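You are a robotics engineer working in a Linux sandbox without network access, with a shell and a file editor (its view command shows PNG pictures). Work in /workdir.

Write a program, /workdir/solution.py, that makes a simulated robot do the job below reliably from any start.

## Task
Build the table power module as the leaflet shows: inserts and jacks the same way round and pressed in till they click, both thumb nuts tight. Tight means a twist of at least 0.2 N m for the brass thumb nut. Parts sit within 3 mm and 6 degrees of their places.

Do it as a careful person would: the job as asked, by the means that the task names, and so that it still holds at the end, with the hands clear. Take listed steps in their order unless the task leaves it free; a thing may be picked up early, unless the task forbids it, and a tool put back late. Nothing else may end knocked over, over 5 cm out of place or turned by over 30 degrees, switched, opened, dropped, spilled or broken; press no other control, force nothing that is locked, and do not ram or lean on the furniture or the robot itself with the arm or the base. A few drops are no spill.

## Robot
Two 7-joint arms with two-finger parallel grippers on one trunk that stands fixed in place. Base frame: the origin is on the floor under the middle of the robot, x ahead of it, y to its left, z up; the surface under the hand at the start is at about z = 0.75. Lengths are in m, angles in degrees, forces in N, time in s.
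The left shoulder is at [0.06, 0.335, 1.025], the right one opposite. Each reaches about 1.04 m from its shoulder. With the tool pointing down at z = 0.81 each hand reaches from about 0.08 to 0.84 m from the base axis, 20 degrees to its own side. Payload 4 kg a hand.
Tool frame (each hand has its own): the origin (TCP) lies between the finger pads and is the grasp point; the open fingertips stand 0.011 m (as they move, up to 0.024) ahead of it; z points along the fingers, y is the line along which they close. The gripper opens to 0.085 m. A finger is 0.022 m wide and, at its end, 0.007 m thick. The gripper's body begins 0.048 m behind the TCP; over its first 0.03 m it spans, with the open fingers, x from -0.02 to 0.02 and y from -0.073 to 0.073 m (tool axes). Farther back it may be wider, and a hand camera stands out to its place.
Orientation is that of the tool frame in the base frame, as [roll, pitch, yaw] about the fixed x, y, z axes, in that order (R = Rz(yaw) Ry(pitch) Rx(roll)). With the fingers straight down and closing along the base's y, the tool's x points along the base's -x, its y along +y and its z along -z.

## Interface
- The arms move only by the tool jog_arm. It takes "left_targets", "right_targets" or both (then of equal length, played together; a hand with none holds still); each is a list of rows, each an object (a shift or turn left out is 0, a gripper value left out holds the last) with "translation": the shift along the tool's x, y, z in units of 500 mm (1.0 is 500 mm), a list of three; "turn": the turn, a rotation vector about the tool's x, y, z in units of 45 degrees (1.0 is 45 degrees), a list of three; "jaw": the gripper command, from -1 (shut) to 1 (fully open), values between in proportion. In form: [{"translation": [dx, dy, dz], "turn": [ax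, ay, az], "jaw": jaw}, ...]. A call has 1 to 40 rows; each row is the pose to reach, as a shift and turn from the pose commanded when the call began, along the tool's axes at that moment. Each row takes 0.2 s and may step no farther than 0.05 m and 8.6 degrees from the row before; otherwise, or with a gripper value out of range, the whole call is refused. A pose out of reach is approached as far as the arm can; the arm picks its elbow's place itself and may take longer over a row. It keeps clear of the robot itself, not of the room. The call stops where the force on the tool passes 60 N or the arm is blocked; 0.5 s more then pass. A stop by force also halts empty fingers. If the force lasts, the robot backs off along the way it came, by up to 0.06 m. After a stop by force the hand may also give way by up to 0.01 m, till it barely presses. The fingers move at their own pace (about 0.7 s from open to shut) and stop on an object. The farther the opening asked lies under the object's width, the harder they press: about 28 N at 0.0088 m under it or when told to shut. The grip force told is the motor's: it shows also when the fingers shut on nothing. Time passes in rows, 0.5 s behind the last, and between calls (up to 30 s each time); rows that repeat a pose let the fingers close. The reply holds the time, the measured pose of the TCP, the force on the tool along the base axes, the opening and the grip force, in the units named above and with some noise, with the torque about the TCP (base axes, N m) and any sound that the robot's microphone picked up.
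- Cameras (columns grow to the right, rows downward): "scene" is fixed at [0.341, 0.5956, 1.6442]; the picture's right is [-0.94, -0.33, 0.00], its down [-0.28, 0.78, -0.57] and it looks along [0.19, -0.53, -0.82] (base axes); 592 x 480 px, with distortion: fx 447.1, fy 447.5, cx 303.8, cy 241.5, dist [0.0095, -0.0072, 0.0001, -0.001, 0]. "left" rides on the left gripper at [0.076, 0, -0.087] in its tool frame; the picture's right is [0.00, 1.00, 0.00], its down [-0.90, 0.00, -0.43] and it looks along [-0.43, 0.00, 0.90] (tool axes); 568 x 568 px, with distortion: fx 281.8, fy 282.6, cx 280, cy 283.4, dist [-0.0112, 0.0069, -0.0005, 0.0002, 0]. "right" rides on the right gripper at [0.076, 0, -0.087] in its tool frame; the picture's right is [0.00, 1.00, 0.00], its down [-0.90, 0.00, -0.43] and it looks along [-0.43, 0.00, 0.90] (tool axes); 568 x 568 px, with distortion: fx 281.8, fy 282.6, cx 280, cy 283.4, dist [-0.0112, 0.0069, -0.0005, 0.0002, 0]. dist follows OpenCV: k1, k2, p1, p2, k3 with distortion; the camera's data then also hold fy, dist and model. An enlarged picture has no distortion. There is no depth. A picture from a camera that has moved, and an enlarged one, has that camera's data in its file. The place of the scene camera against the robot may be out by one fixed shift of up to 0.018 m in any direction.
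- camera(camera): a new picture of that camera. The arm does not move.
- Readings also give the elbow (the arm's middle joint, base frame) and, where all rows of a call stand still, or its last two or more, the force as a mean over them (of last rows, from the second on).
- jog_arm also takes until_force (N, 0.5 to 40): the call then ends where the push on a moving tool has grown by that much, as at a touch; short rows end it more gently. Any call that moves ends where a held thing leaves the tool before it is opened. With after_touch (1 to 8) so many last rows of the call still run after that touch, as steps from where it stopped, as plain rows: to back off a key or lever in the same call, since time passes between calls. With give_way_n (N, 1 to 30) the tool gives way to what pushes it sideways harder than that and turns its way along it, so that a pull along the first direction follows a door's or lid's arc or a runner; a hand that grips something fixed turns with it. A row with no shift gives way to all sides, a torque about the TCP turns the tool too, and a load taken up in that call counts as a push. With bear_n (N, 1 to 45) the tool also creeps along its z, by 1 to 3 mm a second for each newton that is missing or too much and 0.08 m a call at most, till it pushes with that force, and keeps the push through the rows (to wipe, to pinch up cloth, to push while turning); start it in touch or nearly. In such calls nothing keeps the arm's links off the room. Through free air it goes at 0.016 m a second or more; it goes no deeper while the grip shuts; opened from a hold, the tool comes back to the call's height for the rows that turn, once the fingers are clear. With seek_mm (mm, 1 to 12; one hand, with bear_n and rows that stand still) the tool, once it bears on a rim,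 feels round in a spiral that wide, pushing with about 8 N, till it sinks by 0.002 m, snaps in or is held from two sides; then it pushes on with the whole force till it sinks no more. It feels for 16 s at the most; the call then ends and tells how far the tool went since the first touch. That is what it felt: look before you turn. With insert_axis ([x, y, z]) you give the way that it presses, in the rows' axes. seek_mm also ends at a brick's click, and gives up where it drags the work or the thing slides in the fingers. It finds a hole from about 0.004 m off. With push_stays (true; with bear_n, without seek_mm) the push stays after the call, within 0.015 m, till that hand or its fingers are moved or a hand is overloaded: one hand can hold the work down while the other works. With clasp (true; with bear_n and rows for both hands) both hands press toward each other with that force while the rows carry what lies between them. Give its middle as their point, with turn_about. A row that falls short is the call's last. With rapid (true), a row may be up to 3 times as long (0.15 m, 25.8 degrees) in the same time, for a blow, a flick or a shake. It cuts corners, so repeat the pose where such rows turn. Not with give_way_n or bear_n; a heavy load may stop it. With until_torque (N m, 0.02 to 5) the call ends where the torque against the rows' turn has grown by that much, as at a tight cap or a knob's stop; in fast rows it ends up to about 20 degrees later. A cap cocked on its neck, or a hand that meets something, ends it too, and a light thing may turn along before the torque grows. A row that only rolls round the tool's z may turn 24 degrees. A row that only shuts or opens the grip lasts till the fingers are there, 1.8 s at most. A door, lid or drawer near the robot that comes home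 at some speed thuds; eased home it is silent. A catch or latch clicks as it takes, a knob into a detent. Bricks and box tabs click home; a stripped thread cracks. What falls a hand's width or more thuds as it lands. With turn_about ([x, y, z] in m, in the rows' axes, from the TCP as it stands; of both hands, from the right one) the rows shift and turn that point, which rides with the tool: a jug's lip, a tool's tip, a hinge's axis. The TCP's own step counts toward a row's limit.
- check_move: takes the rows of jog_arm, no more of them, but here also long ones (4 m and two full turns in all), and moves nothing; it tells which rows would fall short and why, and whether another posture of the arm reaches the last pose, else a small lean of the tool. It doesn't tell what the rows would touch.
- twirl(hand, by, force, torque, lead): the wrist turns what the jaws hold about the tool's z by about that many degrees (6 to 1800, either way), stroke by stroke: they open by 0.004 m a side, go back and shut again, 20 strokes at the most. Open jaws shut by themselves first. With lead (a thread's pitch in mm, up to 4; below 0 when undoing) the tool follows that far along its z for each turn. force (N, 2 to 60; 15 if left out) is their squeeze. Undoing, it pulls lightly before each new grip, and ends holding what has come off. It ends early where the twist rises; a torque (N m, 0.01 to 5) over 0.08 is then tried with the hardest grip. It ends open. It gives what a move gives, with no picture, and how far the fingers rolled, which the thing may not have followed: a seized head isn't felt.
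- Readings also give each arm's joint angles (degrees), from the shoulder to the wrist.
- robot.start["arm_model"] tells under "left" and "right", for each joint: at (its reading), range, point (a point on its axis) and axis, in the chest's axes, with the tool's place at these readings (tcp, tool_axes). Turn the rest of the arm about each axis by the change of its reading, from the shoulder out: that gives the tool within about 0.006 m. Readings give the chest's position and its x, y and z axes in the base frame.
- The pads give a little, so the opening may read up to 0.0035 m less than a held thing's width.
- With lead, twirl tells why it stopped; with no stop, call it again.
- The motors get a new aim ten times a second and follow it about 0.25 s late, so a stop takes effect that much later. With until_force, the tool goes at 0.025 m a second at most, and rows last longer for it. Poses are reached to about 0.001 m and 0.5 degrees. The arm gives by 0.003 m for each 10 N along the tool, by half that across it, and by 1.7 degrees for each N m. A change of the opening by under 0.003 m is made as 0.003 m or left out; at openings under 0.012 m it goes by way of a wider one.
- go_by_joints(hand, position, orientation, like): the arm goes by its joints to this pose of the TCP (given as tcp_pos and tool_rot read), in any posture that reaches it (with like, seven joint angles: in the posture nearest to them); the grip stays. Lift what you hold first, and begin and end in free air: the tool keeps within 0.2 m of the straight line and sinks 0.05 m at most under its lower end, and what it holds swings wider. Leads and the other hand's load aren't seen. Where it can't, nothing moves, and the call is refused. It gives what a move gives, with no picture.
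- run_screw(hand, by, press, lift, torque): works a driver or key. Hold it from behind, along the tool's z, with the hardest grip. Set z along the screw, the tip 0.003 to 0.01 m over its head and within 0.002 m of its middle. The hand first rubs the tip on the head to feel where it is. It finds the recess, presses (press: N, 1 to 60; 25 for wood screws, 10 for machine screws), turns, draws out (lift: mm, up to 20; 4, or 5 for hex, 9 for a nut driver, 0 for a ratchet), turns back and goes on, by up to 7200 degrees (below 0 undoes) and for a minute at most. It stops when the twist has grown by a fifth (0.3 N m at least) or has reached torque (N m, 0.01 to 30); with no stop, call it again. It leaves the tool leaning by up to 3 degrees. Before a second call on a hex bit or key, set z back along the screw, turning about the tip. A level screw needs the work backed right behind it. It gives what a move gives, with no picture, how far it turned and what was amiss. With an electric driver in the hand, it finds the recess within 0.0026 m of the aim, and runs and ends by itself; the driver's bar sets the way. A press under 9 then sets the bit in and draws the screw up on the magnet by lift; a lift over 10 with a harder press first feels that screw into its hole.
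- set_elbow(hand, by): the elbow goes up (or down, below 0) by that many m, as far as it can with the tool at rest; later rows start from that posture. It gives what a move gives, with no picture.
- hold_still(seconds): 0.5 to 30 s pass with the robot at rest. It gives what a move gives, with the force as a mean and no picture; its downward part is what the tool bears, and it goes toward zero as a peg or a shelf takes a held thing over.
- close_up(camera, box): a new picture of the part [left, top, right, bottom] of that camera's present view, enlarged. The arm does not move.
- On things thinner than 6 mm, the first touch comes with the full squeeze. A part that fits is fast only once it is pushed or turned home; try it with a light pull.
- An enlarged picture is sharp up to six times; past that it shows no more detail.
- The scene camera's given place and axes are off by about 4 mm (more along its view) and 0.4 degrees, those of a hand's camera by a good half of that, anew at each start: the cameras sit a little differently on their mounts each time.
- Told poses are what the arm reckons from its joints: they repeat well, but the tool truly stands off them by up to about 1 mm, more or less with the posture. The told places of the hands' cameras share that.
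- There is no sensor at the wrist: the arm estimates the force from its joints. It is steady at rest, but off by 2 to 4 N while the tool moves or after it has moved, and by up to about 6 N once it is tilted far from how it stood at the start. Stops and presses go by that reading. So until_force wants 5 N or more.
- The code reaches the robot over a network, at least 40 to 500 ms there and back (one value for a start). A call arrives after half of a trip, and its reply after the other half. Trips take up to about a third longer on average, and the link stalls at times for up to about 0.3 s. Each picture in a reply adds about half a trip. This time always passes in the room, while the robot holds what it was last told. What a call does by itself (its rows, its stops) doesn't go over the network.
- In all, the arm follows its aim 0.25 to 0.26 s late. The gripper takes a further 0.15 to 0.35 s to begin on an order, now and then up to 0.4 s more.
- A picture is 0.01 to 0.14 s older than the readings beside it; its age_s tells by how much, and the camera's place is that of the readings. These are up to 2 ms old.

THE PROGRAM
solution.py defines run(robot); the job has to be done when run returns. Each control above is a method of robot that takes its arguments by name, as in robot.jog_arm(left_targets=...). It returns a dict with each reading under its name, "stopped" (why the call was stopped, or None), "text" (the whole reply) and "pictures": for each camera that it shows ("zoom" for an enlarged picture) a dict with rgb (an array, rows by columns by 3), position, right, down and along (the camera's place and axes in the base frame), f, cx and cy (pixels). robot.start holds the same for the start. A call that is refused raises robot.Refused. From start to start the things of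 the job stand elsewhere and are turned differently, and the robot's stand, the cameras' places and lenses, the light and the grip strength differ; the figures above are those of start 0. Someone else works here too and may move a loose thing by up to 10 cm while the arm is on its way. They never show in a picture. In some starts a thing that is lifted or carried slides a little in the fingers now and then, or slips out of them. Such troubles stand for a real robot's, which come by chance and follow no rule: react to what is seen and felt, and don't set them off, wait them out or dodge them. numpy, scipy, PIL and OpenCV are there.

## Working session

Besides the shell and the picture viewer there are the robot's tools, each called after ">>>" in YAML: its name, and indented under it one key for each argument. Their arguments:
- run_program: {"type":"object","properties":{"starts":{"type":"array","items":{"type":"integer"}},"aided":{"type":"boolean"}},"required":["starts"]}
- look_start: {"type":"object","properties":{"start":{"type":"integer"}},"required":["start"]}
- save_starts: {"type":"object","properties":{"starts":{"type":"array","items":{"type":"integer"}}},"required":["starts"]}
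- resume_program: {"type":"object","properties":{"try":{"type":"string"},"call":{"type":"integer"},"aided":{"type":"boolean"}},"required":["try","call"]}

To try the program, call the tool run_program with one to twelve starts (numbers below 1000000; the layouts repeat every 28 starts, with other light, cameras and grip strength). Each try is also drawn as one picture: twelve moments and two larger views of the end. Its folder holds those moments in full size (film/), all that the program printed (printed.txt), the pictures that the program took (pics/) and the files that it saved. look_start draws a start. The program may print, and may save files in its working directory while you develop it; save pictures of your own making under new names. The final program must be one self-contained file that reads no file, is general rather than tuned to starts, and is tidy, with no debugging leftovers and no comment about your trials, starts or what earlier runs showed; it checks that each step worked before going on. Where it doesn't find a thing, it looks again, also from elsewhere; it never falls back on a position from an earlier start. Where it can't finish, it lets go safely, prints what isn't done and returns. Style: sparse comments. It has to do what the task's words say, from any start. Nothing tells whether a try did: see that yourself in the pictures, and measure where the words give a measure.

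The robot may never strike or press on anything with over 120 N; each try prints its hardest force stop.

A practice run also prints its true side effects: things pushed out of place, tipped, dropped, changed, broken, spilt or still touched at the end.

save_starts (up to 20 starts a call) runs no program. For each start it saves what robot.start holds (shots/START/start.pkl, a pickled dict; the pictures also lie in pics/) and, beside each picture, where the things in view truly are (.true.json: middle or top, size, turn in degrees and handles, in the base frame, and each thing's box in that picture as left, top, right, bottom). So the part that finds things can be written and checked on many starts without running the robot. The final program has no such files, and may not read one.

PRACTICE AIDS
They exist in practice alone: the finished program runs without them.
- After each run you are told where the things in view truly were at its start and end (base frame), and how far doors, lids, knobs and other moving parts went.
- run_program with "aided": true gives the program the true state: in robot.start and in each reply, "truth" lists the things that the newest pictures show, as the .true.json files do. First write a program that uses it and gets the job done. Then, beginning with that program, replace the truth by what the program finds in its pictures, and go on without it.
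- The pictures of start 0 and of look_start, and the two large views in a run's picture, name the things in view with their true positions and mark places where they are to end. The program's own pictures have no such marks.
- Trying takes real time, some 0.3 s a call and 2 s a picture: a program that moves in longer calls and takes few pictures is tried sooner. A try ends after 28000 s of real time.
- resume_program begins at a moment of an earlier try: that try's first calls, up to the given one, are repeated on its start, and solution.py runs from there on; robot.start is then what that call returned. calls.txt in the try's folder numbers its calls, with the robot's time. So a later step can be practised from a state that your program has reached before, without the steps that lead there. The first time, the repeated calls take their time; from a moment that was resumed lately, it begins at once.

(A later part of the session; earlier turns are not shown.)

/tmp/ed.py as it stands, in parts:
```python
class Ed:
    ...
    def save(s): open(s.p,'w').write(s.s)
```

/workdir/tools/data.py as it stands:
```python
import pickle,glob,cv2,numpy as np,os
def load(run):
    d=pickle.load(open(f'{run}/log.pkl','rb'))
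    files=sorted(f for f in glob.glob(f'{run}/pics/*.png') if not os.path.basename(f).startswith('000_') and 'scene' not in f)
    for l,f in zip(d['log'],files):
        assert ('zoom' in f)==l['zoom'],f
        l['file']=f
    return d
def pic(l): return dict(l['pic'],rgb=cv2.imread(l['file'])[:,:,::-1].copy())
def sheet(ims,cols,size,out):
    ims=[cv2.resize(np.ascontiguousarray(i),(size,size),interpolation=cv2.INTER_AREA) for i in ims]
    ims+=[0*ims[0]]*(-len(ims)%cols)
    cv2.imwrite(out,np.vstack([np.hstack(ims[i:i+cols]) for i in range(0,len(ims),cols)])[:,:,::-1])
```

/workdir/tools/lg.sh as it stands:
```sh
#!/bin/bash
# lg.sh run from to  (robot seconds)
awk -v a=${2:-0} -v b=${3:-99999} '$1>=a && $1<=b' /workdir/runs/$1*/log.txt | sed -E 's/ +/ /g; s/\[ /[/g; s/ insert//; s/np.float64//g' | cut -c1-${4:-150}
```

>>> run_program:
  starts: [230,231,232,233,234,235]

```text
start 230: the program ran to its end; ended at 785 s after 405 calls; force stops 0; side effects: none; picture: runs/017_start230/film.png
truly, at the start (base frame, m): face frame middle [0.466, 0.082, 0.764], turned -87.0 degrees; switch insert middle [0.601, -0.197, 0.777], turned 177.0 degrees; socket insert middle [0.709, 0.334, 0.777], turned -161.0 degrees; socket insert middle [0.538, 0.419, 0.777], turned -149.0 degrees; socket insert middle [0.701, 0.233, 0.777], turned -84.0 degrees; charger insert middle [0.576, 0.326, 0.777], turned 12.0 degrees; data insert middle [0.449, -0.156, 0.777], turned 88.0 degrees; yellow data jack middle [0.527, -0.173, 0.765], turned -173.0 degrees; green data jack middle [0.499, -0.281, 0.765], turned -163.0 degrees; brass thumb nut middle [0.459, 0.334, 0.765], turned 18.0 degrees; brass thumb nut middle [0.5, -0.229, 0.765], turned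 -54.0 degrees; power module channel middle [0.607, 0.059, 0.791], turned -90.0 degrees; green work board middle [0.597, 0.05, 0.754], turned -90.0 degrees
truly, at the end (base frame, m): face frame middle [0.606, 0.051, 0.802], turned -90.0 degrees; switch insert middle [0.606, 0.17, 0.789], turned -90.0 degrees; socket insert middle [0.606, 0.026, 0.789], turned -90.0 degrees; socket insert middle [0.606, 0.122, 0.789], turned -90.0 degrees; socket insert middle [0.606, 0.074, 0.789], turned -90.0 degrees; charger insert middle [0.606, -0.022, 0.789], turned -90.0 degrees; data insert middle [0.606, -0.07, 0.789], turned -90.0 degrees; yellow data jack middle [0.606, -0.059, 0.806], turned -90.0 degrees; green data jack middle [0.606, -0.08, 0.806], turned -90.0 degrees; brass thumb nut middle [0.607, 0.214, 0.815], turned -15.0 degrees; brass thumb nut middle [0.606, -0.114, 0.815], turned -56.0 degrees; wireless charging pad middle [0.61, -0.575, 0.755], turned -90.0 degrees; mobile phone middle [0.6, -0.715, 0.754], turned -6.0 degrees
The module is built.

start 231: the program ran to its end; ended at 915 s after 417 calls; force stops 0; side effects: none; picture: runs/017_start231/film.png
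truly, at the start (base frame, m): face frame middle [0.492, -0.05, 0.764], turned -90.0 degrees; switch insert middle [0.761, -0.306, 0.775], turned 27.0 degrees; socket insert middle [0.697, 0.079, 0.777], turned 110.0 degrees; socket insert middle [0.632, 0.329, 0.777], turned -141.0 degrees; socket insert middle [0.471, 0.284, 0.777], turned -131.0 degrees; charger insert middle [0.766, 0.227, 0.774], turned 111.0 degrees; data insert middle [0.626, -0.343, 0.777], turned 81.0 degrees; yellow data jack middle [0.725, -0.147, 0.765], turned -170.0 degrees; green data jack middle [0.523, -0.269, 0.765], turned 109.0 degrees; brass thumb nut middle [0.497, 0.358, 0.761], turned -68.0 degrees; brass thumb nut middle [0.584, -0.266, 0.765], turned 16.0 degrees; power module channel middle [0.607, -0.041, 0.791], turned -90.0 degrees; green work board middle [0.597, -0.05, 0.754], turned -90.0 degrees; wireless charging pad middle [0.61, -0.675, 0.755], turned -90.0 degrees
truly, at the end (base frame, m): face frame middle [0.607, -0.049, 0.802], turned -90.0 degrees; switch insert middle [0.607, 0.07, 0.789], turned -90.0 degrees; socket insert middle [0.607, -0.026, 0.789], turned -90.0 degrees; socket insert middle [0.607, -0.074, 0.789], turned -90.0 degrees; socket insert middle [0.607, 0.022, 0.789], turned -90.0 degrees; charger insert middle [0.607, -0.122, 0.789], turned -90.0 degrees; data insert middle [0.607, -0.17, 0.789], turned -90.0 degrees; yellow data jack middle [0.607, -0.159, 0.806], turned -90.0 degrees; green data jack middle [0.607, -0.18, 0.806], turned -90.0 degrees; brass thumb nut middle [0.607, -0.214, 0.815], turned 129.0 degrees; brass thumb nut middle [0.607, 0.114, 0.815], turned 11.0 degrees; wireless charging pad middle [0.61, -0.675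, 0.755], turned -90.0 degrees; mobile phone middle [0.6, -0.815, 0.754], turned -6.0 degrees
The module is built.

start 232: the program ran to its end; ended at 36 s after 18 calls; force stops 0; side effects: none; picture: runs/017_start232/film.png
truly, at the start (base frame, m): face frame middle [0.492, 0.1, 0.764], turned -90.0 degrees; switch insert middle [0.715, -0.075, 0.777], turned -30.0 degrees; socket insert middle [0.708, 0.295, 0.777], turned -74.0 degrees; socket insert middle [0.511, 0.495, 0.777], turned -2.0 degrees; socket insert middle [0.707, 0.16, 0.777], turned 95.0 degrees; charger insert middle [0.651, 0.459, 0.777], turned 166.0 degrees; data insert middle [0.446, -0.184, 0.777], turned -40.0 degrees; yellow data jack middle [0.432, -0.012, 0.762], turned 174.0 degrees; green data jack middle [0.436, 0.041, 0.763], turned 180.0 degrees; brass thumb nut middle [0.483, 0.378, 0.765], turned 8.0 degrees; brass thumb nut middle [0.47, -0.27, 0.765], turned -98.0 degrees; power module channel middle [0.607, 0.109, 0.791], turned -90.0 degrees; green work board middle [0.597, 0.1, 0.754], turned -90.0 degrees
truly, at the end (base frame, m): face frame middle [0.492, 0.1, 0.764], turned -90.0 degrees; socket insert middle [0.708, 0.295, 0.777], turned -74.0 degrees; socket insert middle [0.511, 0.495, 0.777], turned -2.0 degrees; socket insert middle [0.707, 0.16, 0.777], turned 95.0 degrees; charger insert middle [0.651, 0.459, 0.777], turned 166.0 degrees; data insert middle [0.446, -0.184, 0.777], turned -40.0 degrees; yellow data jack middle [0.432, -0.012, 0.762], turned 174.0 degrees; green data jack middle [0.436, 0.041, 0.763], turned 180.0 degrees; brass thumb nut middle [0.483, 0.378, 0.765], turned 8.0 degrees; brass thumb nut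 middle [0.47, -0.27, 0.765], turned -98.0 degrees; wireless charging pad middle [0.61, -0.525, 0.755], turned -90.0 degrees; mobile phone middle [0.6, -0.665, 0.754], turned -6.0 degrees
Stopped: the board with the channel was not found
Not done: switch insert, socket insert, socket insert, socket insert, charger insert, data insert, yellow jack, green jack, face frame, thumb nut, thumb nut

start 233: the program ran to its end; ended at 849 s after 405 calls; force stops 0; side effects: none; picture: runs/017_start233/film.png
truly, at the start (base frame, m): face frame middle [0.492, 0.1, 0.764], turned -90.0 degrees; switch insert middle [0.561, -0.299, 0.777], turned 177.0 degrees; socket insert middle [0.461, 0.417, 0.777], turned -81.0 degrees; socket insert middle [0.559, 0.495, 0.777], turned 180.0 degrees; socket insert middle [0.616, 0.35, 0.777], turned -11.0 degrees; charger insert middle [0.763, 0.41, 0.775], turned 9.0 degrees; data insert middle [0.435, -0.201, 0.776], turned -27.0 degrees; yellow data jack middle [0.679, -0.267, 0.765], turned 79.0 degrees; green data jack middle [0.677, -0.214, 0.765], turned -99.0 degrees; brass thumb nut middle [0.716, 0.129, 0.765], turned 150.0 degrees; brass thumb nut middle [0.622, -0.187, 0.765], turned -176.0 degrees; power module channel middle [0.607, 0.109, 0.791], turned -90.0 degrees; green work board middle [0.597, 0.1, 0.754], turned -90.0 degrees; power module leaflet middle [0.857, 0.1, 0.883], turned -90.0 degrees
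truly, at the end (base frame, m): face frame middle [0.606, 0.1, 0.802], turned -91.0 degrees; switch insert middle [0.608, 0.22, 0.789], turned -91.0 degrees; socket insert middle [0.607, 0.172, 0.789], turned -90.0 degrees; socket insert middle [0.606, 0.076, 0.789], turned -91.0 degrees; socket insert middle [0.607, 0.124, 0.789], turned -91.0 degrees; charger insert middle [0.606, 0.028, 0.789], turned -91.0 degrees; data insert middle [0.605, -0.02, 0.789], turned -90.0 degrees; yellow data jack middle [0.605, -0.009, 0.806], turned -90.0 degrees; green data jack middle [0.605, -0.03, 0.806], turned -90.0 degrees; brass thumb nut middle [0.608, 0.264, 0.815], turned 118.0 degrees; brass thumb nut middle [0.605, -0.064, 0.815], turned -176.0 degrees; wireless charging pad middle [0.61, -0.525, 0.755], turned -90.0 degrees; mobile phone middle [0.6, -0.665, 0.754], turned -6.0 degrees
Trying again: the fingers met something beside the switch insert
The module is built.

start 234: the program ran to its end; ended at 933 s after 437 calls; force stops 0; side effects: none; picture: runs/017_start234/film.png
truly, at the start (base frame, m): face frame middle [0.517, -0.083, 0.764], turned -76.0 degrees; switch insert middle [0.696, -0.3, 0.777], turned 130.0 degrees; socket insert middle [0.706, 0.247, 0.777], turned 144.0 degrees; socket insert middle [0.754, 0.097, 0.777], turned -26.0 degrees; socket insert middle [0.634, 0.344, 0.777], turned -178.0 degrees; charger insert middle [0.482, 0.262, 0.775], turned -119.0 degrees; data insert middle [0.791, -0.301, 0.777], turned -169.0 degrees; yellow data jack middle [0.754, -0.354, 0.765], turned -143.0 degrees; green data jack middle [0.729, -0.242, 0.765], turned -137.0 degrees; brass thumb nut middle [0.789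, 0.208, 0.765], turned -178.0 degrees; brass thumb nut middle [0.62, -0.381, 0.765], turned -18.0 degrees; power module channel middle [0.657, -0.041, 0.791], turned -90.0 degrees; green work board middle [0.647, -0.05, 0.754], turned -90.0 degrees
truly, at the end (base frame, m): face frame middle [0.654, -0.049, 0.802], turned -89.0 degrees; switch insert middle [0.653, 0.071, 0.789], turned -89.0 degrees; socket insert middle [0.654, -0.025, 0.789], turned -89.0 degrees; socket insert middle [0.655, -0.073, 0.789], turned -89.0 degrees; socket insert middle [0.654, 0.023, 0.789], turned -89.0 degrees; charger insert middle [0.655, -0.121, 0.789], turned -89.0 degrees; data insert middle [0.656, -0.169, 0.789], turned -89.0 degrees; yellow data jack middle [0.656, -0.159, 0.806], turned -88.0 degrees; green data jack middle [0.656, -0.18, 0.806], turned -90.0 degrees; brass thumb nut middle [0.653, 0.115, 0.815], turned 155.0 degrees; brass thumb nut middle [0.656, -0.213, 0.815], turned -14.0 degrees; wireless charging pad middle [0.66, -0.675, 0.755], turned -90.0 degrees
Trying again: the charger insert was missed
The module is built.

start 235: the program ran to its end; ended at 946 s after 459 calls; force stops 0; side effects: none; picture: runs/017_start235/film.png
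truly, at the start (base frame, m): face frame middle [0.484, 0.081, 0.764], turned 80.0 degrees; switch insert middle [0.731, -0.32, 0.777], turned 163.0 degrees; socket insert middle [0.677, 0.305, 0.777], turned -90.0 degrees; socket insert middle [0.708, 0.217, 0.777], turned -139.0 degrees; socket insert middle [0.717, 0.395, 0.777], turned 160.0 degrees; charger insert middle [0.745, 0.307, 0.777], turned 138.0 degrees; data insert middle [0.647, -0.344, 0.777], turned 71.0 degrees; yellow data jack middle [0.58, -0.31, 0.765], turned -20.0 degrees; green data jack middle [0.459, -0.249, 0.765], turned 25.0 degrees; brass thumb nut middle [0.526, 0.43, 0.765], turned -156.0 degrees; brass thumb nut middle [0.468, -0.169, 0.765], turned -136.0 degrees; power module channel middle [0.607, 0.059, 0.791], turned -90.0 degrees; green work board middle [0.597, 0.05, 0.754], turned -90.0 degrees; power module leaflet middle [0.857, 0.05, 0.883], turned -90.0 degrees
truly, at the end (base frame, m): face frame middle [0.603, 0.048, 0.802], turned 89.0 degrees; switch insert middle [0.606, 0.168, 0.789], turned -91.0 degrees; socket insert middle [0.603, 0.024, 0.789], turned -91.0 degrees; socket insert middle [0.605, 0.12, 0.789], turned -91.0 degrees; socket insert middle [0.604, 0.072, 0.789], turned -91.0 degrees; charger insert middle [0.602, -0.024, 0.789], turned -91.0 degrees; data insert middle [0.601, -0.072, 0.789], turned -92.0 degrees; yellow data jack middle [0.601, -0.062, 0.806], turned -91.0 degrees; green data jack middle [0.6, -0.083, 0.806], turned -91.0 degrees; brass thumb nut middle [0.607, 0.212, 0.815], turned 143.0 degrees; brass thumb nut middle [0.6, -0.116, 0.815], turned -137.0 degrees; wireless charging pad middle [0.61, -0.575, 0.755], turned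 -90.0 degrees; mobile phone middle [0.6, -0.715, 0.754], turned -6.0 degrees
Trying again: the right arm was stopped: stopped in row 8 (right hand): the held thing left the tool; the commanded pose is now the measured one
While freeing the right hand: the switch insert slipped out
Trying again: the left arm was stopped: stopped in row 4 (left hand): the held thing left the tool; the commanded pose is now the measured one
While freeing the left hand: the thumb nut slipped out
The module is built.
```

```bash
cd /workdir; tools/lg.sh 017_start232; ls runs/017_start232/pics; for s in 230 231 233 234 235; do echo == $s; grep -E "twists|pop|TROUBLE|inspect thumb|sought" runs/017_start$s/log.txt | sed -E 's/ +/ /g' | cut -c1-150; done
```

```text
 36 #18 END cpu 2
000_left.json
000_left.png
000_right.json
000_right.png
000_scene.json
000_scene.png
005_left.json
005_left.png
006_right.json
006_right.png
009_left.json
009_left.png
010_right.json
010_right.png
014_left.json
014_left.png
015_right.json
015_right.png
019_left.json
019_left.png
020_right.json
020_right.png
== 230
 160 #87 sought [ 0.08 -0.15 1.19] [ 0.1 -0.7 1.4]
 496 #280 inspect thumb nut [0.01 0.01 5.13] body 0.93 mark 0.78 ev 77 0.9755
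 600 #315 twists [0.02 0.15 0.16 0.05 0.12 0.03 0.09 0.04] -0.04
 615 #326 twists [ 0.04 0.04 -0.03 -0.04 0.05 0.51 0.36 0.34] -0.08
 622 #332 inspect thumb nut [ 0.02 0.05 -1.06] body 0.94 mark 1.00 ev 83 0.9474
 649 #350 inspect thumb nut [ 0.01 -0.12 4.83] body 0.93 mark 0.78 ev 78 0.9724
 758 #386 twists [-0.04 0.22 0.05 0.27 0.07 0.14 0.13 0.36] 0.23
 773 #397 twists [0.33 0.46 0.45 0.61 0.46 0.25 0.15 0.15] 0.0
 778 #402 inspect thumb nut [ 0.01 -0.15 -1.07] body 0.94 mark 0.99 ev 84 0.9541
== 231
 568 #286 inspect thumb nut [0. 0.15 5.25] body 0.94 mark 0.72 ev 78 0.7704
 680 #321 twists [-0.12 -0.14 -0.07 -0.13 -0.06 -0.03 -0.05 -0.12] -0.08
 697 #332 twists [ 0.15 -0.02 0.04 0.29 0.36 0.4 0.28 0.17] -0.09
 705 #338 inspect thumb nut [ 0.01 0.14 -0.67] body 0.93 mark 1.00 ev 81 0.2716
 765 #369 inspect thumb nut [-0.03 -0.09 5.86] body 0.95 mark 0.78 ev 80 0.9657
 901 #409 twists [ 0. 0.01 -0.07 -0.12 0.11 0.25 0.26 0.28] -0.05
 907 #414 inspect thumb nut [-0.03 -0.1 -0.27] body 0.90 mark 0.87 ev 76 0.9523
== 233
 115 #56 TROUBLE the fingers met something beside the switch insert
 539 #286 inspect thumb nut [-0.03 0.12 5.87] body 0.95 mark 0.77 ev 79 0.976
 668 #325 twists [0.06 0.13 0.27 0.5 0.38 0.37 0.2 0.19] 0.02
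 675 #331 inspect thumb nut [-0.03 0.16 -0.11] body 0.93 mark 0.99 ev 83 0.9583
 706 #350 inspect thumb nut [ 0. -0.14 5.12] body 0.94 mark 0.76 ev 78 0.9702
 818 #386 twists [ 0. -0.06 -0.04 0.03 0.01 0.03 0.03 0.01] -0.05
 835 #397 twists [0.06 0.24 0.44 0.4 0.27 0.21 0.29 0.23] 0.07
 840 #402 inspect thumb nut [-0.01 -0.09 -0.73] body 0.91 mark 0.99 ev 79 0.9553
== 234
 158 #73 sought [-4.09 1.7 1.07] [2.4 4.1 7.2]
 201 #94 sought [-0.44 -0.19 1.72] [ 1.4 -1.4 0.5]
 203 #96 > jog_arm ['heard: pop']
 284 #134 TROUBLE the charger insert was missed
 618 #310 inspect thumb nut [0.01 0.17 5.43] body 0.95 mark 0.75 ev 80 0.9689
 739 #347 twists [-0.09 0.04 0.12 -0.13 -0.03 0.19 0.21 0.22] -0.3
 746 #353 inspect thumb nut [ 0.02 0.19 -0.62] body 0.91 mark 0.91 ev 78 0.959
 775 #371 inspect thumb nut [-0.01 -0.12 4.85] body 0.94 mark 0.72 ev 78 0.9783
 888 #407 twists [ 0. 0.08 -0.05 -0.07 0.15 0.1 -0.09 0.05] 0.07
 904 #418 twists [0.02 0.22 0.32 0.26 0.05 0.05 0.18 0.21] 0.07
 920 #429 twists [0.23 0.07 0.44 0.32 0.47 0.29 0.33 0.15] 0.02
 926 #434 inspect thumb nut [-0.01 -0.15 -1.24] body 0.86 mark 0.18 ev 59 0.9464
== 235
 89 #45 TROUBLE the right arm was stopped: stopped in row 8 (right hand): the held thing left the tool; the commanded pose is now the measured one
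 291 #156 sought [-0.08 -0.37 1.51] [-0.2 -1. 1.4]
 383 #196 sought [-2.65 -3.09 0.33] [4.7 6.4 6.5]
 604 #309 TROUBLE the left arm was stopped: stopped in row 4 (left hand): the held thing left the tool; the commanded pose is now the measured one
 608 #313 inspect thumb nut [-0. -0. 7.61] body 0.16 mark 0.13 ev -37 0.0
 637 #334 inspect thumb nut [ 0.02 -0.09 4.88] body 0.96 mark 0.78 ev 83 0.9712
 748 #369 twists [0.15 0.1 0.04 0.1 0.11 0.08 0.04 0.09] 0.0
 764 #380 twists [0.1 0.07 0.31 0.42 0.35 0.27 0.16 0.07] -0.08
 771 #386 inspect thumb nut [ 0.01 -0.12 -0.92] body 0.95 mark 1.00 ev 85 0.9621
 800 #404 inspect thumb nut [ 0.02 -0.24 5.06] body 0.94 mark 0.78 ev 80 0.9662
 915 #440 twists [0.13 0.18 0.06 0.17 0.17 0.21 0.15 0.26] 0.17
 931 #451 twists [0.54 0.54 0.38 0.57 0.39 0.49 0.54 0.6 ] 0.21
 937 #456 inspect thumb nut [ 0.02 -0.27 -0.94] body 0.94 mark 1.00 ev 84 0.9507
```

```bash
cd /workdir && cat src/e_search.py
```

```text
# ---------------------------------------------------------------- finding things

QUARTERS = [turn(Z, 90 * i) for i in range(4)]
FACES_UP = [np.eye(4), turn(X, 90), turn(Y, 90)]
FILLING = np.array(list(itertools.product((-0.75, -0.25, 0.25, 0.75), repeat=3)))
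FRAME_PLAY = (0.02, 0.02, 0.004, 2, 4, 30)


def grid(centre, half, cell):
    steps = cell * np.arange(-half, half)
    return centre + steps[:, None, None] * X + steps[None, :, None] * Y


def flattened(view, image, points, cell):
    """The image as it falls on a level grid of points."""
    ratio = cell / view.grain(points.mean((0, 1)))
    return view.sample(cv2.GaussianBlur(image, (0, 0), min(0.4 * ratio, 4)) if ratio > 1.2 else image, points)


def edge_field(view, shape, centre, half, cell, boxes):
    """On a level grid, how clearly an edge passes, with twice its direction as the phase."""
    points = grid(centre, 2 * half, cell / 2)
    gx, gy = gradients(flattened(view, view.image(shape.colour), points, cell / 2), 1.2)
    seen = view.shows(points[::2, ::2], boxes)
    noise = noise_level(gx[::2, ::2][seen][None], gy[::2, ::2][seen][None]) if seen.any() else 1.0
    if shape is NUT:
        noise = 0.6  # brass mirrors its surroundings: go by the outline of its colour
    power = np.sum(gx * gx + gy * gy, -1) + (2 * noise) ** 2
    real, imaginary = (cv2.GaussianBlur(v / power, (0, 0), 1.5)[::2, ::2]
                       for v in (np.sum(gy * gy - gx * gx, -1), np.sum(2 * gx * gy, -1)))
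    return ((real + 1j * imaginary) * seen).astype(np.complex64)


def search(view, shape, poses, centre, radius, cell, boxes):
    """The poses, each shifted level by up to radius to where its edges match best; the best match first."""
    half = fft.next_fast_len(int((radius + 1.3 * np.linalg.norm(shape.half)) / cell) + 2)
    field = fft.fft2(edge_field(view, shape, centre, half, cell, boxes))
    steps = np.arange(-int(radius / cell), int(radius / cell) + 1)
    allowed = np.hypot(steps[:, None], steps) * cell <= radius
    matches = []
    for T in poses:
        points, across, _, _, weight = shape.edges(T, view.eye)
        flat = view.onto(points, centre[2])
        along = view.onto(points + 1e-4 * np.cross(across, unit(points - view.eye)), centre[2]) - flat
        cells = np.round((flat - centre)[:, :2] / cell).astype(int) + half
        template = np.zeros(field.shape, np.complex64)
        np.add.at(template, tuple(cells.T % (2 * half)), -weight * np.exp(2j * np.arctan2(along[:, 1], along[:, 0])))
        score = fft.ifft2(field * np.conj(fft.fft2(template))).real[np.ix_(steps, steps)] * allowed
        i, j = np.unravel_index(score.argmax(), score.shape)
        moved = view.onto(view.onto(T[:3, 3], centre[2]) + cell * np.array([steps[i], steps[j], 0]), T[2, 3])
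        matches.append((score[i, j] - 0.15 * weight.sum(), pose(moved, T[:3, :3])))
    return [T for _, T in sorted(matches, key=lambda m: -m[0])]


def attitudes(shape, stage):
    """Ways that a part may lie: first flat on a face, then leaning a little, then anyhow."""
    if shape is NUT:
        rings = ((0, 90, 180), (18, 36, 54, 72), (108, 126, 144, 162))[stage]
        return [turn(Z, yaw) @ turn(Y, tilt) for tilt in rings
                for yaw in np.linspace(0, 360, 1 + int(22 * np.sin(np.radians(tilt))), endpoint=False)]
    if stage == 2:
        return [pose(axes=R) for R in Rotation.random(900, random_state=0).as_matrix()]
    faces, span = (FACES_UP, 180) if shape in JACKS else (FACES_UP[:2], 360)
    leans = [turn(turn(Z, a)[:3, 0], 22 if shape in JACKS else 15) for a in range(0, 360, 60)] if stage else [np.eye(4)]
    return [lean @ turn(Z, yaw) @ face for lean in leans for face in faces for yaw in range(0, span, 10)]


def look_alikes(shape, T):
    """Poses in which the part has about the same outline."""
    if shape in (NUT, FRAME):
        return [T, T @ turn(X, 180)] if shape is NUT else [T]
    return [T @ flip @ quarter for flip in (np.eye(4), turn(X, 180)) for quarter in QUARTERS]


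def tilt(T):
    """By how much the nearest face is out of level."""
    return np.degrees(np.arccos(min(np.abs(T[2, :3]).max(), 1)))


def levelled(shape, T):
    up = T[2, :3]
    if shape is NUT:
        normal = np.sign(up[2]) * Z if abs(up[2]) > 0.7 else unit(up * [1, 1, 0])
    else:
        normal = np.sign(up) * (np.abs(up) == np.abs(up).max())
    return turned(T, swing(T[:3, :3] @ normal, Z))


def best(fits):
    return max(fits, key=lambda f: f.evidence)


def rested(fit, views, boxes):
    """A picture tells distance poorly: move the part along the line of sight until it rests on something."""
    shape, T, eye = fit.shape, fit.pose, views[-1].eye

    def lowered(T):
        for _ in range(3):
            gap = boxes.gaps_below(apply(T, shape.skin)).min()
            T = pose(eye + (T[:3, 3] - eye) * (1 + gap / (eye[2] - T[2, 3])), T[:3, :3])
        return T

    options = [(0.7 * fit.evidence, fit)]
    for start, spread in ((levelled(shape, T), LEVEL), (T, (0.02, 0.02, 1e-6, 30, 30, 30))):
        if apart(start, T)[1] < 15:
            for _ in range(2):
                option = refine(shape, lowered(start), views, spread, reaches=(1.3, 0.8, 0.6), boxes=boxes)
                start = option.pose
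            points = apply(start, shape.skin)
            lies_flat = spread is LEVEL and boxes.gaps_below(points[points[:, 2] < points[:, 2].min() + MM]).max() < 2 * MM
            if apart(start, T)[0] < 0.08 * np.linalg.norm(eye - T[:3, 3]):
                options.append((option.evidence * (1.6 if lies_flat else 1.05 if spread is LEVEL else 1), option))
    return max(options, key=lambda o: o[0])[1]


def polish(shape, T, views, boxes):
    """The best resting pose near T, whichever way round the part is."""
    T = refine(shape, T, views, boxes=boxes).pose
    fits = [refine(shape, V, views, reaches=(1.3, 0.8, 0.6), boxes=boxes) for V in look_alikes(shape, T)]
    fit = best(rested(f, views, boxes) for f in sorted(fits, key=lambda f: -f.evidence)[:2])
    return best(Fit(shape, V, views, boxes) for V in look_alikes(shape, fit.pose))


def locate(shapes, view, point, boxes, radius):
    """Searches the view round the point for any of the parts; the best fit, which may be a poor one."""
    boxes, fits = boxes.near(point, 0.14), []
    beneath = np.array([view.onto(point, height) for height in (BOARD_TOP + 0.012, BOARD_TOP + 0.065)]) * (1, 1, 0) + Z
    floors = 1 - boxes.gaps_below(beneath)
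    floors = floors if floors[1] > floors[0] + 0.02 else floors[:1]
    for stage in range(3):
        for shape, floor in itertools.product(shapes, floors):
            centre = view.onto(point, floor + 1.6 * shape.half.min())
            poses = [pose(view.onto(centre, floor + np.abs(A[2, :3]) @ shape.half), A[:3, :3])
                     for A in attitudes(shape, stage)]
            matches = search(view, shape, poses, centre, radius, (1.1 if shape in INSERTS else 0.8) * MM, boxes)
            rough = best(refine(shape, T, [view], reaches=(3, 2, 1.3, 0.8), boxes=boxes) for T in matches[:6])
            fits.append(polish(shape, rough.pose, [view], boxes))
        if best(fits).body > 0.8 and (best(fits).seen[MARK] < 10 or best(fits).mark > 0.7):
            break
    return best(fits)


def cover(view, shape, T, boxes):
    """How much of the part's visible outline is filled with its colour; None where little of it shows."""
    points = apply(shape.boxes.moved(T).poses, FILLING * shape.boxes.halves[:, None]).reshape(-1, 3)
    seen = view.shows(points, boxes)
    return float(view.sample(view.share(shape.colour), points[seen][None]).mean()) if seen.mean() > 0.5 else None


def patches(view, shape, points, allowed, cell, boxes):
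    """Points of a grid on the table in front of which there is an unexplained patch of the part's colour."""
    size = int(round(1.7 * shape.half.min() / cell)) | 1
    share = flattened(view, view.share(shape.colour), points, cell) * allowed
    coloured = share > 0.1
    share[coloured] *= view.shows(points[coloured], boxes)
    density, found = cv2.blur(share, (size, size)), []
    while density.max() > 0.5:
        wide = cv2.GaussianBlur(np.maximum(density - 0.3, 0), (0, 0), size / 3) * (density > 0.5)
        point = points[np.unravel_index(wide.argmax(), wide.shape)]
        found.append(point)
        density[np.linalg.norm(points - point, axis=-1) < 2 * shape.half.max()] = 0
    return found


def find_board(views):
    """The pose of the green board, or None if the views do not show the whole of it."""
    cell = 4 * MM
    points = grid(np.array([0.6, 0, BOARD_TOP]), 190, cell)
    green = np.zeros(points.shape[:2], bool)
    for view in views:
        tint = flattened(view, chroma(cv2.GaussianBlur(view.rgb, (0, 0), 1.5)) - view.board, points, cell)
        green |= view.shows(points) & (np.hypot(tint[..., 0], 0.6 * tint[..., 1]) < 0.13)
    green = cv2.morphologyEx(green.astype(np.uint8), cv2.MORPH_OPEN, np.ones((3, 3)))
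    count, labels, stats, _ = cv2.connectedComponentsWithStats(cv2.morphologyEx(green, cv2.MORPH_CLOSE, np.ones((9, 9))))
    if count < 2:
        return None
    area = points[labels == 1 + stats[1:, cv2.CC_STAT_AREA].argmax()]
    (x, y), size, yaw = cv2.minAreaRect(area[:, :2].astype(np.float32))
    if np.abs(np.sort(size) - 2 * BOARD.half[:2]).max() > 0.03:
        return None
    T = pose((x, y, TABLE + BOARD.half[2])) @ turn(Z, wrap(2 * (yaw + 90 * (size[0] > size[1]))) / 2)
    return refine(BOARD, T, views, LEVEL, reaches=(15, 10, 6, 4)).pose


def find_frame(view, centre, boxes):
    """The best fit of the frame, on the board or on the module, anywhere within reach of the centre."""
    starts = []
    for height in (BOARD_TOP, BOARD_TOP + 0.025, BOARD_TOP + 0.05):
        middle = np.array([centre[0], centre[1], height + FRAME.half[2]])
        poses = [pose(middle) @ turn(Z, yaw) for yaw in np.arange(-90, 90, 2.0)]
        starts += search(view, FRAME, poses, middle + FRAME.half[2] * Z, 0.33, 4 * MM, boxes)[:3]
        fit = best(refine(FRAME, T, [view], FRAME_PLAY, T[:3, :3], (8, 5, 3, 2, 1.3), boxes) for T in starts)
        if fit.body > 0.8:
            break
    return fit
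```

```bash
cd /workdir && python3 -c "
from PIL import Image
ims=[Image.open(f'runs/017_start232/pics/{n}.png').convert('RGB') for n in ('005_left','006_right','009_left','010_right')]
W=Image.new('RGB',(568*2,568*2))
for i,m in enumerate(ims): W.paste(m,(568*(i%2),568*(i//2)))
W.save('view/a.png')"; cat src/d_vision.py
```

```text
# ---------------------------------------------------------------- pictures

FREE = (0.02, 0.02, 0.02, 30, 30, 30)
LEVEL = (0.02, 0.02, 1e-6, 1e-4, 1e-4, 30)


def chroma(rgb):
    """Redness and blueness against green, which light and shade hardly change."""
    level = np.log(rgb + 3)
    return np.stack([level[..., 0] - level[..., 1], level[..., 2] - level[..., 1]], -1)


def board_chroma(rgb):
    tints = chroma(cv2.GaussianBlur(rgb, (0, 0), 1.5))[rgb[..., 1] > 30]
    greens = tints[(tints[:, 0] < -0.13) & (tints[:, 1] < 0.05)]
    return np.median(greens, 0) if len(greens) > 2000 else None


def colour_share(tint, colour):
    """From 0 to 1, how surely a chroma, taken against that of the board, has the colour."""
    red, blue = tint[..., 0], tint[..., 1]
    margin = {'red': lambda: np.minimum(red - 0.62, blue + 0.4),
              'blue': lambda: blue - 0.4,
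              'yellow': lambda: np.minimum(-0.45 - blue, red + 0.12),
              'green': lambda: np.minimum(-0.2 - red - 0.4 * blue, np.minimum(-0.02 - red, 0.1 - blue)),
              'grey': lambda: 2 * np.minimum(np.minimum(blue - 0.1, 0.42 - blue), np.minimum(red - 0.08, 0.5 - red))}
    return np.clip(0.5 + margin[colour]() / 0.25, 0, 1).astype(np.float32)


class View:
    """A picture from a hand's camera, with the boxes that hide things in it."""

    def __init__(self, picture, tool, opening, mount, board):
        self.picture, self.tool, self.board = picture, tool, board
        self.rgb = np.asarray(picture['rgb'], np.float32)
        axes = np.stack([picture['right'], picture['down'], picture['along']], 1)
        self.told = pose(picture['position'], Rotation.from_matrix(axes).as_matrix())
        self.camera = self.told @ mount
        self.hand = (finger_boxes(opening) + PALM).grown(1.5 * MM).moved(tool)

    @property
    def eye(self):
        return self.camera[:3, 3]

    def pixels(self, points):
        p = self.picture
        local = (points - self.eye) @ self.camera[:3, :3]
        x, y = np.moveaxis(np.clip(local[..., :2] / np.maximum(local[..., 2:], 1e-4), -2, 2), -1, 0)
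        if p.get('dist') is not None:
            k1, k2, p1, p2, k3 = p['dist']
            r = x * x + y * y
            radial = 1 + r * (k1 + r * (k2 + r * k3))
            x, y = x * radial + 2 * p1 * x * y + p2 * (r + 2 * x * x), y * radial + p1 * (r + 2 * y * y) + 2 * p2 * x * y
        return np.stack([p['cx'] + p['f'] * x, p['cy'] + p.get('fy', p['f']) * y], -1) - 0.5

    def grain(self, point):
        """The size of a pixel at that point."""
        return max((point - self.eye) @ self.camera[:3, 2], 0.02) / self.picture['f']

    def inside(self, points):
        uv = self.pixels(points)
        return np.all((uv > 4) & (uv < np.array(self.rgb.shape[1::-1]) - 5), -1)

    def shows(self, points, boxes=Boxes()):
        seen = self.inside(points)
        seen[seen] = ~(self.hand + boxes).hide(points[seen], self.eye)
        return seen

    def sample(self, image, points):
        uv = self.pixels(points).astype(np.float32)
        return cv2.remap(image, uv, None, cv2.INTER_LINEAR, borderMode=cv2.BORDER_REPLICATE)

    def onto(self, points, height):
        """Where the sight lines through the points meet a level plane."""
        return self.eye + (points - self.eye) * (height - self.eye[2]) / (points[..., 2:] - self.eye[2])

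    @functools.lru_cache(7)
    def share(self, colour):
        return colour_share(chroma(cv2.GaussianBlur(self.rgb, (0, 0), 1.0)) - self.board, colour)

    def image(self, colour):
        """The picture, for a strongly coloured part with that colour as a fourth channel."""
        return self.rgb if colour == 'grey' else np.dstack([self.rgb, self.share(colour)])

    @functools.lru_cache(7)
    def gradient(self, colour, blur):
        across, down = gradients(self.image(colour), blur)
        return across, down, noise_level(across, down)


def gradients(image, blur):
    smooth = cv2.GaussianBlur(image, (0, 0), blur)
    level = 2 * np.sqrt(cv2.GaussianBlur(smooth, (0, 0), 3 * blur + 1) + 6)
    level[..., 3:] = 0.12
    return [cv2.Sobel(smooth, -1, *order, scale=blur / 8) / level for order in ((1, 0), (0, 1))]


def noise_level(across, down):
    return max(2.5 * float(np.median(np.sqrt(np.sum(across[::3, ::3] ** 2 + down[::3, ::3] ** 2, -1)))), 0.03)


def find_edges(view, shape, T, reach, boxes=Boxes()):
    """For each visible edge point of the shape, the sideways offset and clearness of the best edge within reach."""
    points, across, sign, group, weight = shape.edges(T, view.eye)
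    seen = view.shows(points, boxes)
    points, across, sign, group, weight = (v[seen] for v in (points, across, sign, group, weight))
    if len(points) < 8:
        return None
    grain = view.grain(points.mean(0))
    reach = max(reach, 1.6 * grain)
    blur = max([b for b in (1.5, 3) if b * grain < reach / 3.5], default=0.9)
    step = max(0.6 * blur * grain, reach / 20)
    offsets = step * np.arange(-np.ceil(reach / step) - 1, np.ceil(reach / step) + 1.5)
    samples = points[:, None] + offsets[:, None] * across[:, None]
    gx, gy, noise = view.gradient(shape.colour, blur)
    gx, gy = view.sample(gx, samples), view.sample(gy, samples)
    tangent = unit(view.pixels(points + 1e-4 * np.cross(across, unit(points - view.eye))) - view.pixels(points))
    tx, ty = tangent.T[:, :, None, None]
    normal = tangent[:, ::-1] * [-1, 1]
    flip = np.sign(dot(normal, view.pixels(points + 1e-4 * across) - view.pixels(points)))
    over, along = tx * gy - ty * gx, tx * gx + ty * gy
    strength = np.linalg.norm(over, axis=-1)
    clear = np.maximum(strength - 1.5 * np.linalg.norm(along, axis=-1), 0)
    clear = clear ** 2 / (clear ** 2 + noise ** 2) * (over[..., :3].sum(-1) * (sign * flip)[:, None] >= 0)
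    peak = (strength[:, 1:-1] >= strength[:, :-2]) & (strength[:, 1:-1] > strength[:, 2:])
    merit = peak * clear[:, 1:-1] * (strength[:, 1:-1] + 1e-6) ** 0.25 * np.exp(-(offsets[1:-1] / reach) ** 2)
    rows, best = np.arange(len(points)), merit.argmax(1) + 1
    before, top, after = (strength[rows, best + i] for i in (-1, 0, 1))
    offset = offsets[best] + step * np.clip(0.5 * (after - before) / (2 * top - before - after + 1e-9), -0.5, 0.5)
    return dict(points=points, across=across, group=group, weight=weight, offset=offset, reach=reach, grain=grain,
                clear=clear[rows, best] * (merit.max(1) > 0))


def motion_rows(edges, origin, axes):
    """How the edge points move sideways for each shift along and turn about the axes."""
    return np.hstack([edges['across'] @ axes, np.cross(edges['points'] - origin, edges['across']) @ axes * np.pi / 180])


def solve_robustly(rows, offset, weight, scale, stiffness, so_far):
    change = np.zeros(rows.shape[1])
    for shrink in (1.0, 0.6, 0.4, 0.3):
        trust = weight / (1 + ((offset - rows @ change) / (scale * shrink)) ** 2) ** 2 / (0.5 * MM) ** 2
        change = np.linalg.solve(rows.T @ (rows * trust[:, None]) + np.diag(stiffness),
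                                 rows.T @ (trust * offset) - stiffness * so_far)
    return change


class Fit:
    """A pose with the share of body and mark edges that were found there, and the evidence in all."""

    def __init__(self, shape, T, views, boxes=Boxes()):
        self.shape, self.pose = shape, T
        hits, seen = np.zeros(2), np.zeros(2)
        for view in views:
            edges = find_edges(view, shape, T, 0.7 * MM, boxes)
            if edges is not None:
                hit = edges['clear'] * np.exp(-(edges['offset'] / max(0.55 * MM, 1.1 * edges['grain'])) ** 4)
                group = edges['group'].astype(int)
                hits += np.bincount(group, edges['weight'] * hit, 2)
                seen += np.bincount(group, edges['weight'], 2)
        self.seen = seen * shape.spacing
        self.body, self.mark = hits / np.maximum(seen, 1)
        self.surplus = (hits - 0.4 * seen) * shape.spacing
        self.evidence = self.surplus.sum()


def refine(shape, T, views, spread=FREE, axes=np.eye(3), reaches=(3, 2, 1.3, 0.8, 0.6), boxes=Boxes()):
    """Fits the pose to the edges in the views; spread is how far it may stray along and about the axes."""
    total = np.zeros(6)
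    for reach in reaches:
        found = [e for e in (find_edges(v, shape, T, reach * MM, boxes) for v in views) if e is not None]
        if not found:
            break
        change = solve_robustly(np.vstack([motion_rows(e, T[:3, 3], axes) for e in found]),
                                np.concatenate([e['offset'] for e in found]),
                                np.concatenate([e['weight'] * e['clear'] for e in found]),
                                np.concatenate([e['reach'] + 0 * e['offset'] for e in found]),
                                1 / np.square(spread), total)
        total += change
        T = shifted(turned(T, turn(axes @ change[3:], 1)), axes @ change[:3])
    return Fit(shape, T, views, boxes)


def find_mount(views, channel, board):
    """How the camera sits on its mount and where the channel is, from views taken from several sides."""
    mount, total = np.eye(4), np.zeros(12)
    poses = [channel, board]
    stiffness = 1 / np.square([0.003] * 3 + [0.3] * 3 + [0.01, 0.01, 2] * 2)
    for reach in (6, 4, 2.5, 1.5, 1, 0.7, 0.6):
        rows, offset, weight, scale = [], [], [], []
        for view, (i, shape) in itertools.product(views, enumerate((CHANNEL, BOARD))):
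            view.camera = view.told @ mount
            edges = find_edges(view, shape, poses[i], reach * MM)
            if edges is not None:
                part = np.zeros((len(edges['offset']), 12))
                part[:, :6] = -motion_rows(edges, view.eye, view.camera[:3, :3])
                part[:, 6 + 3 * i:9 + 3 * i] = motion_rows(edges, poses[i][:3, 3], np.eye(3))[:, [0, 1, 5]]
                rows.append(part)
                offset.append(edges['offset'])
                weight.append(edges['weight'] * edges['clear'] * min(1, 0.5 * MM / edges['grain']) * (1 - 0.7 * i))
                scale.append(edges['reach'] + 0 * edges['offset'])
        change = solve_robustly(np.vstack(rows), *map(np.concatenate, (offset, weight, scale)), stiffness, total)
        total += change
        mount = mount @ pose(change[:3]) @ turn(change[3:6], 1)
        poses = [shifted(turned(T, turn(Z, yaw)), [x, y, 0]) for T, (x, y, yaw) in zip(poses, change[6:].reshape(2, 3))]
    for view in views:
        view.camera = view.told @ mount
    return mount, poses[0]
```

View /workdir/view/a.png

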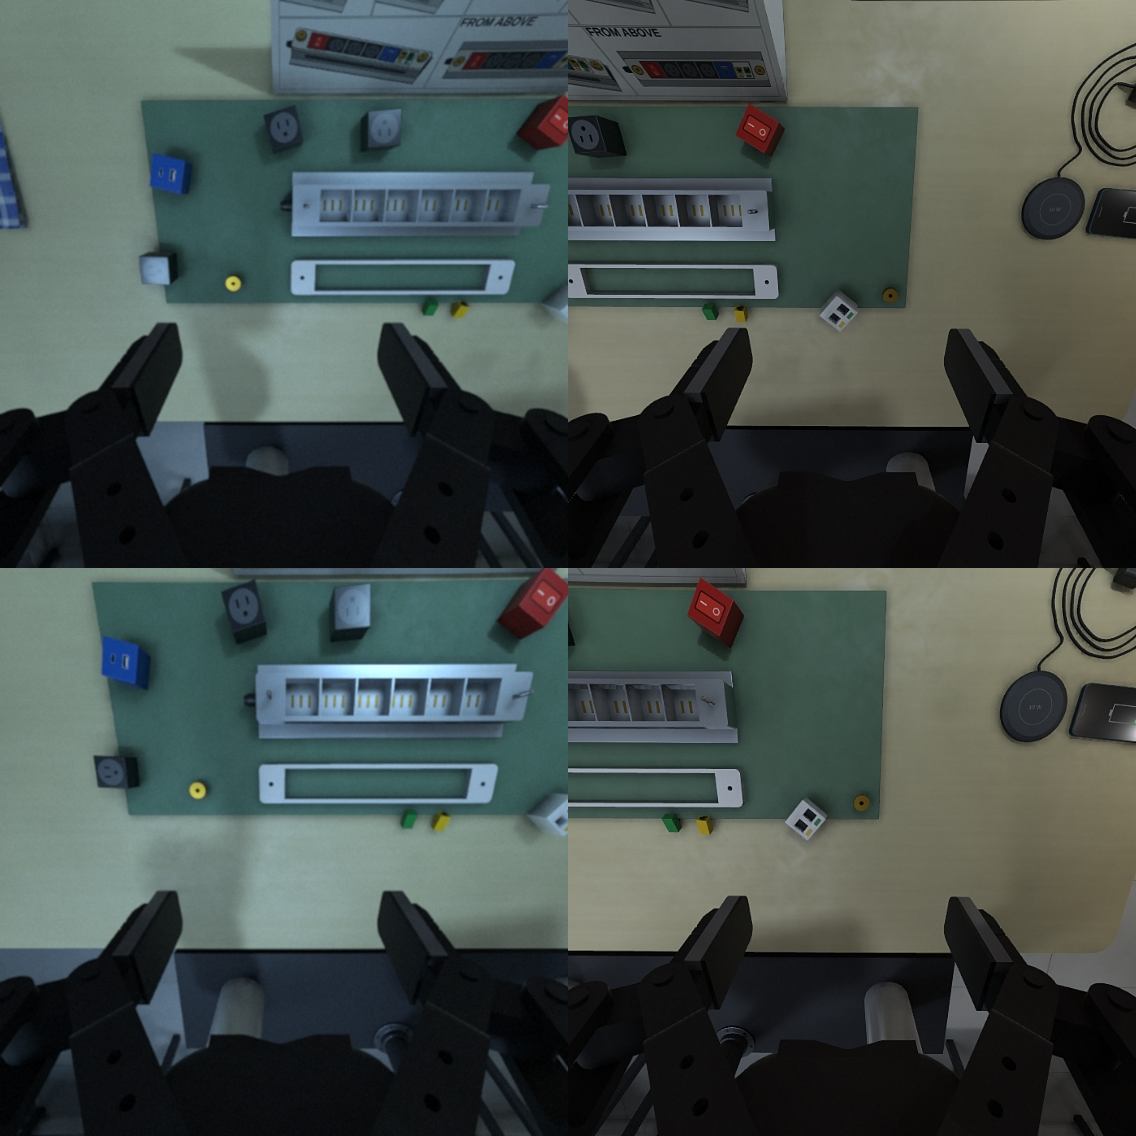

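```bash
cd /workdir && ls shots | wc -l; ls shots | head -50 | tr '\n' ' '; ls runs | tr '\n' ' '; cat tools/dev.py | head -60
```

```text
31
0 1 10 11 12 13 14 15 16 17 18 19 2 20 21 22 23 24 25 26 27 28 3 4 5 56 6 7 8 84 9 003_start0 004_start0 005_start0 006_start0 007_start0 009_start0 009_start28 009_start56 009_start84 010_start0 010_start28 010_start56 010_start84 011_start28 012_start28 013_start28 014_start112 014_start113 014_start115 014_start117 014_start119 014_start126 015_start196 015_start197 016_start224 016_start225 016_start226 016_start227 016_start228 016_start229 017_start230 017_start231 017_start232 017_start233 017_start234 017_start235 import sys,os,time; sys.path.insert(0,'/workdir/tools')
from data import *
for f in sorted(glob.glob('/workdir/src/[a-g]_*.py')): exec(compile(open(f).read(),f,'exec'))
np.set_printoptions(suppress=True,precision=2,linewidth=200)
KIND={'face frame':FRAME,'switch insert':SWITCH,'socket insert':SOCKET,'charger insert':CHARGER,'data insert':DATA,'yellow data jack':JACKS[0],'green data jack':JACKS[1],'brass thumb nut':NUT,'power module channel':CHANNEL,'green work board':BOARD}
_bc={}
def mkview(l,mount=np.eye(4)):
    key=(os.path.dirname(l['file']),l['arm'])
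    if key not in _bc: _bc[key]=board_chroma(cv2.imread(sorted(glob.glob(key[0]+'/0*_'+l['arm']+'.png'))[1])[:,:,::-1].astype('f4'))
    return View(pic(l),l['tool'],l['opening'],mount,_bc[key])
def draw(view,shape,T,im=None,boxes=Boxes(),gam=0.7):
    if im is None: im=np.ascontiguousarray((255*(view.rgb/255)**gam).astype('u1'))
    p,a,s,g,w=shape.edges(T,view.eye); ok=view.shows(p,boxes)
    for q,gg in zip(view.pixels(p[ok]),g[ok]): cv2.circle(im,(int(round(q[0]*16)),int(round(q[1]*16))),16,(255,0,255) if gg==0 else (0,255,255),-1,cv2.LINE_AA,4)
    return im
def label(im,s,y=20): cv2.putText(im,s,(4,y),0,0.75,(255,255,0),2); return im
def truepose(t):
    k=KIND[t['name']]; c=np.array(t['centre'])
    if k is CHANNEL: return pose([c[0],c[1]-0.009,0.796])
    T=pose(c)@turn(Z,t['yaw'])
    if k in JACKS: T=T@turn(Y,-90)
    return T@turn(Z,90)
def runfolder(r): return sorted(glob.glob(f'/workdir/runs/{r}*'))[-1] if not os.path.isdir(r) else r
def kept(r):
    r=runfolder(r); K=pickle.load(open(r+'/keep.pkl','rb'))
    files=sorted((f for f in glob.glob(f'{r}/pics/*.png') if not os.path.basename(f).startswith('000_') and 'scene' not in f),key=lambda f:int(os.path.basename(f).split('_')[0]))
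    js={f:json.load(open(f[:-3]+'json')) for f in files}
    for k in K:
        m=[f for f in files if np.allclose(js[f]['position'],k['pic']['position'],atol=2e-4) and abs(js[f]['cx']-k['pic']['cx'])<0.6 and abs(js[f]['cy']-k['pic']['cy'])<0.6 and abs(js[f]['f']-k['pic']['f'])<0.6 and np.allclose(js[f]['along'],k['pic']['along'],atol=2e-4)]
        k['file']=m[0] if m else None
    return K
def kview(k):
    v=View(dict(k['pic'],rgb=cv2.imread(k['file'])[:,:,::-1].copy()),k['tool'],0.05,np.eye(4),k['board']); v.camera=k['camera']; v.hand=Boxes(*k['hand']); return v
import json
BYNAME={s.name:s for s in (*INSERTS,*JACKS,NUT,FRAME,CHANNEL)}
def kscene(k):
    sc=Scene(k['channel'])
    for s,p in STEPS[:k['built']]: sc.add(s,p)
    return sc
def kdraw(k):
    v=kview(k); s=kscene(k).module if k['shape']=='channel' else BYNAME[k['shape']]
    return label(draw(v,s,k['T']),'#%d %s'%(k['call'],k['shape']))
```

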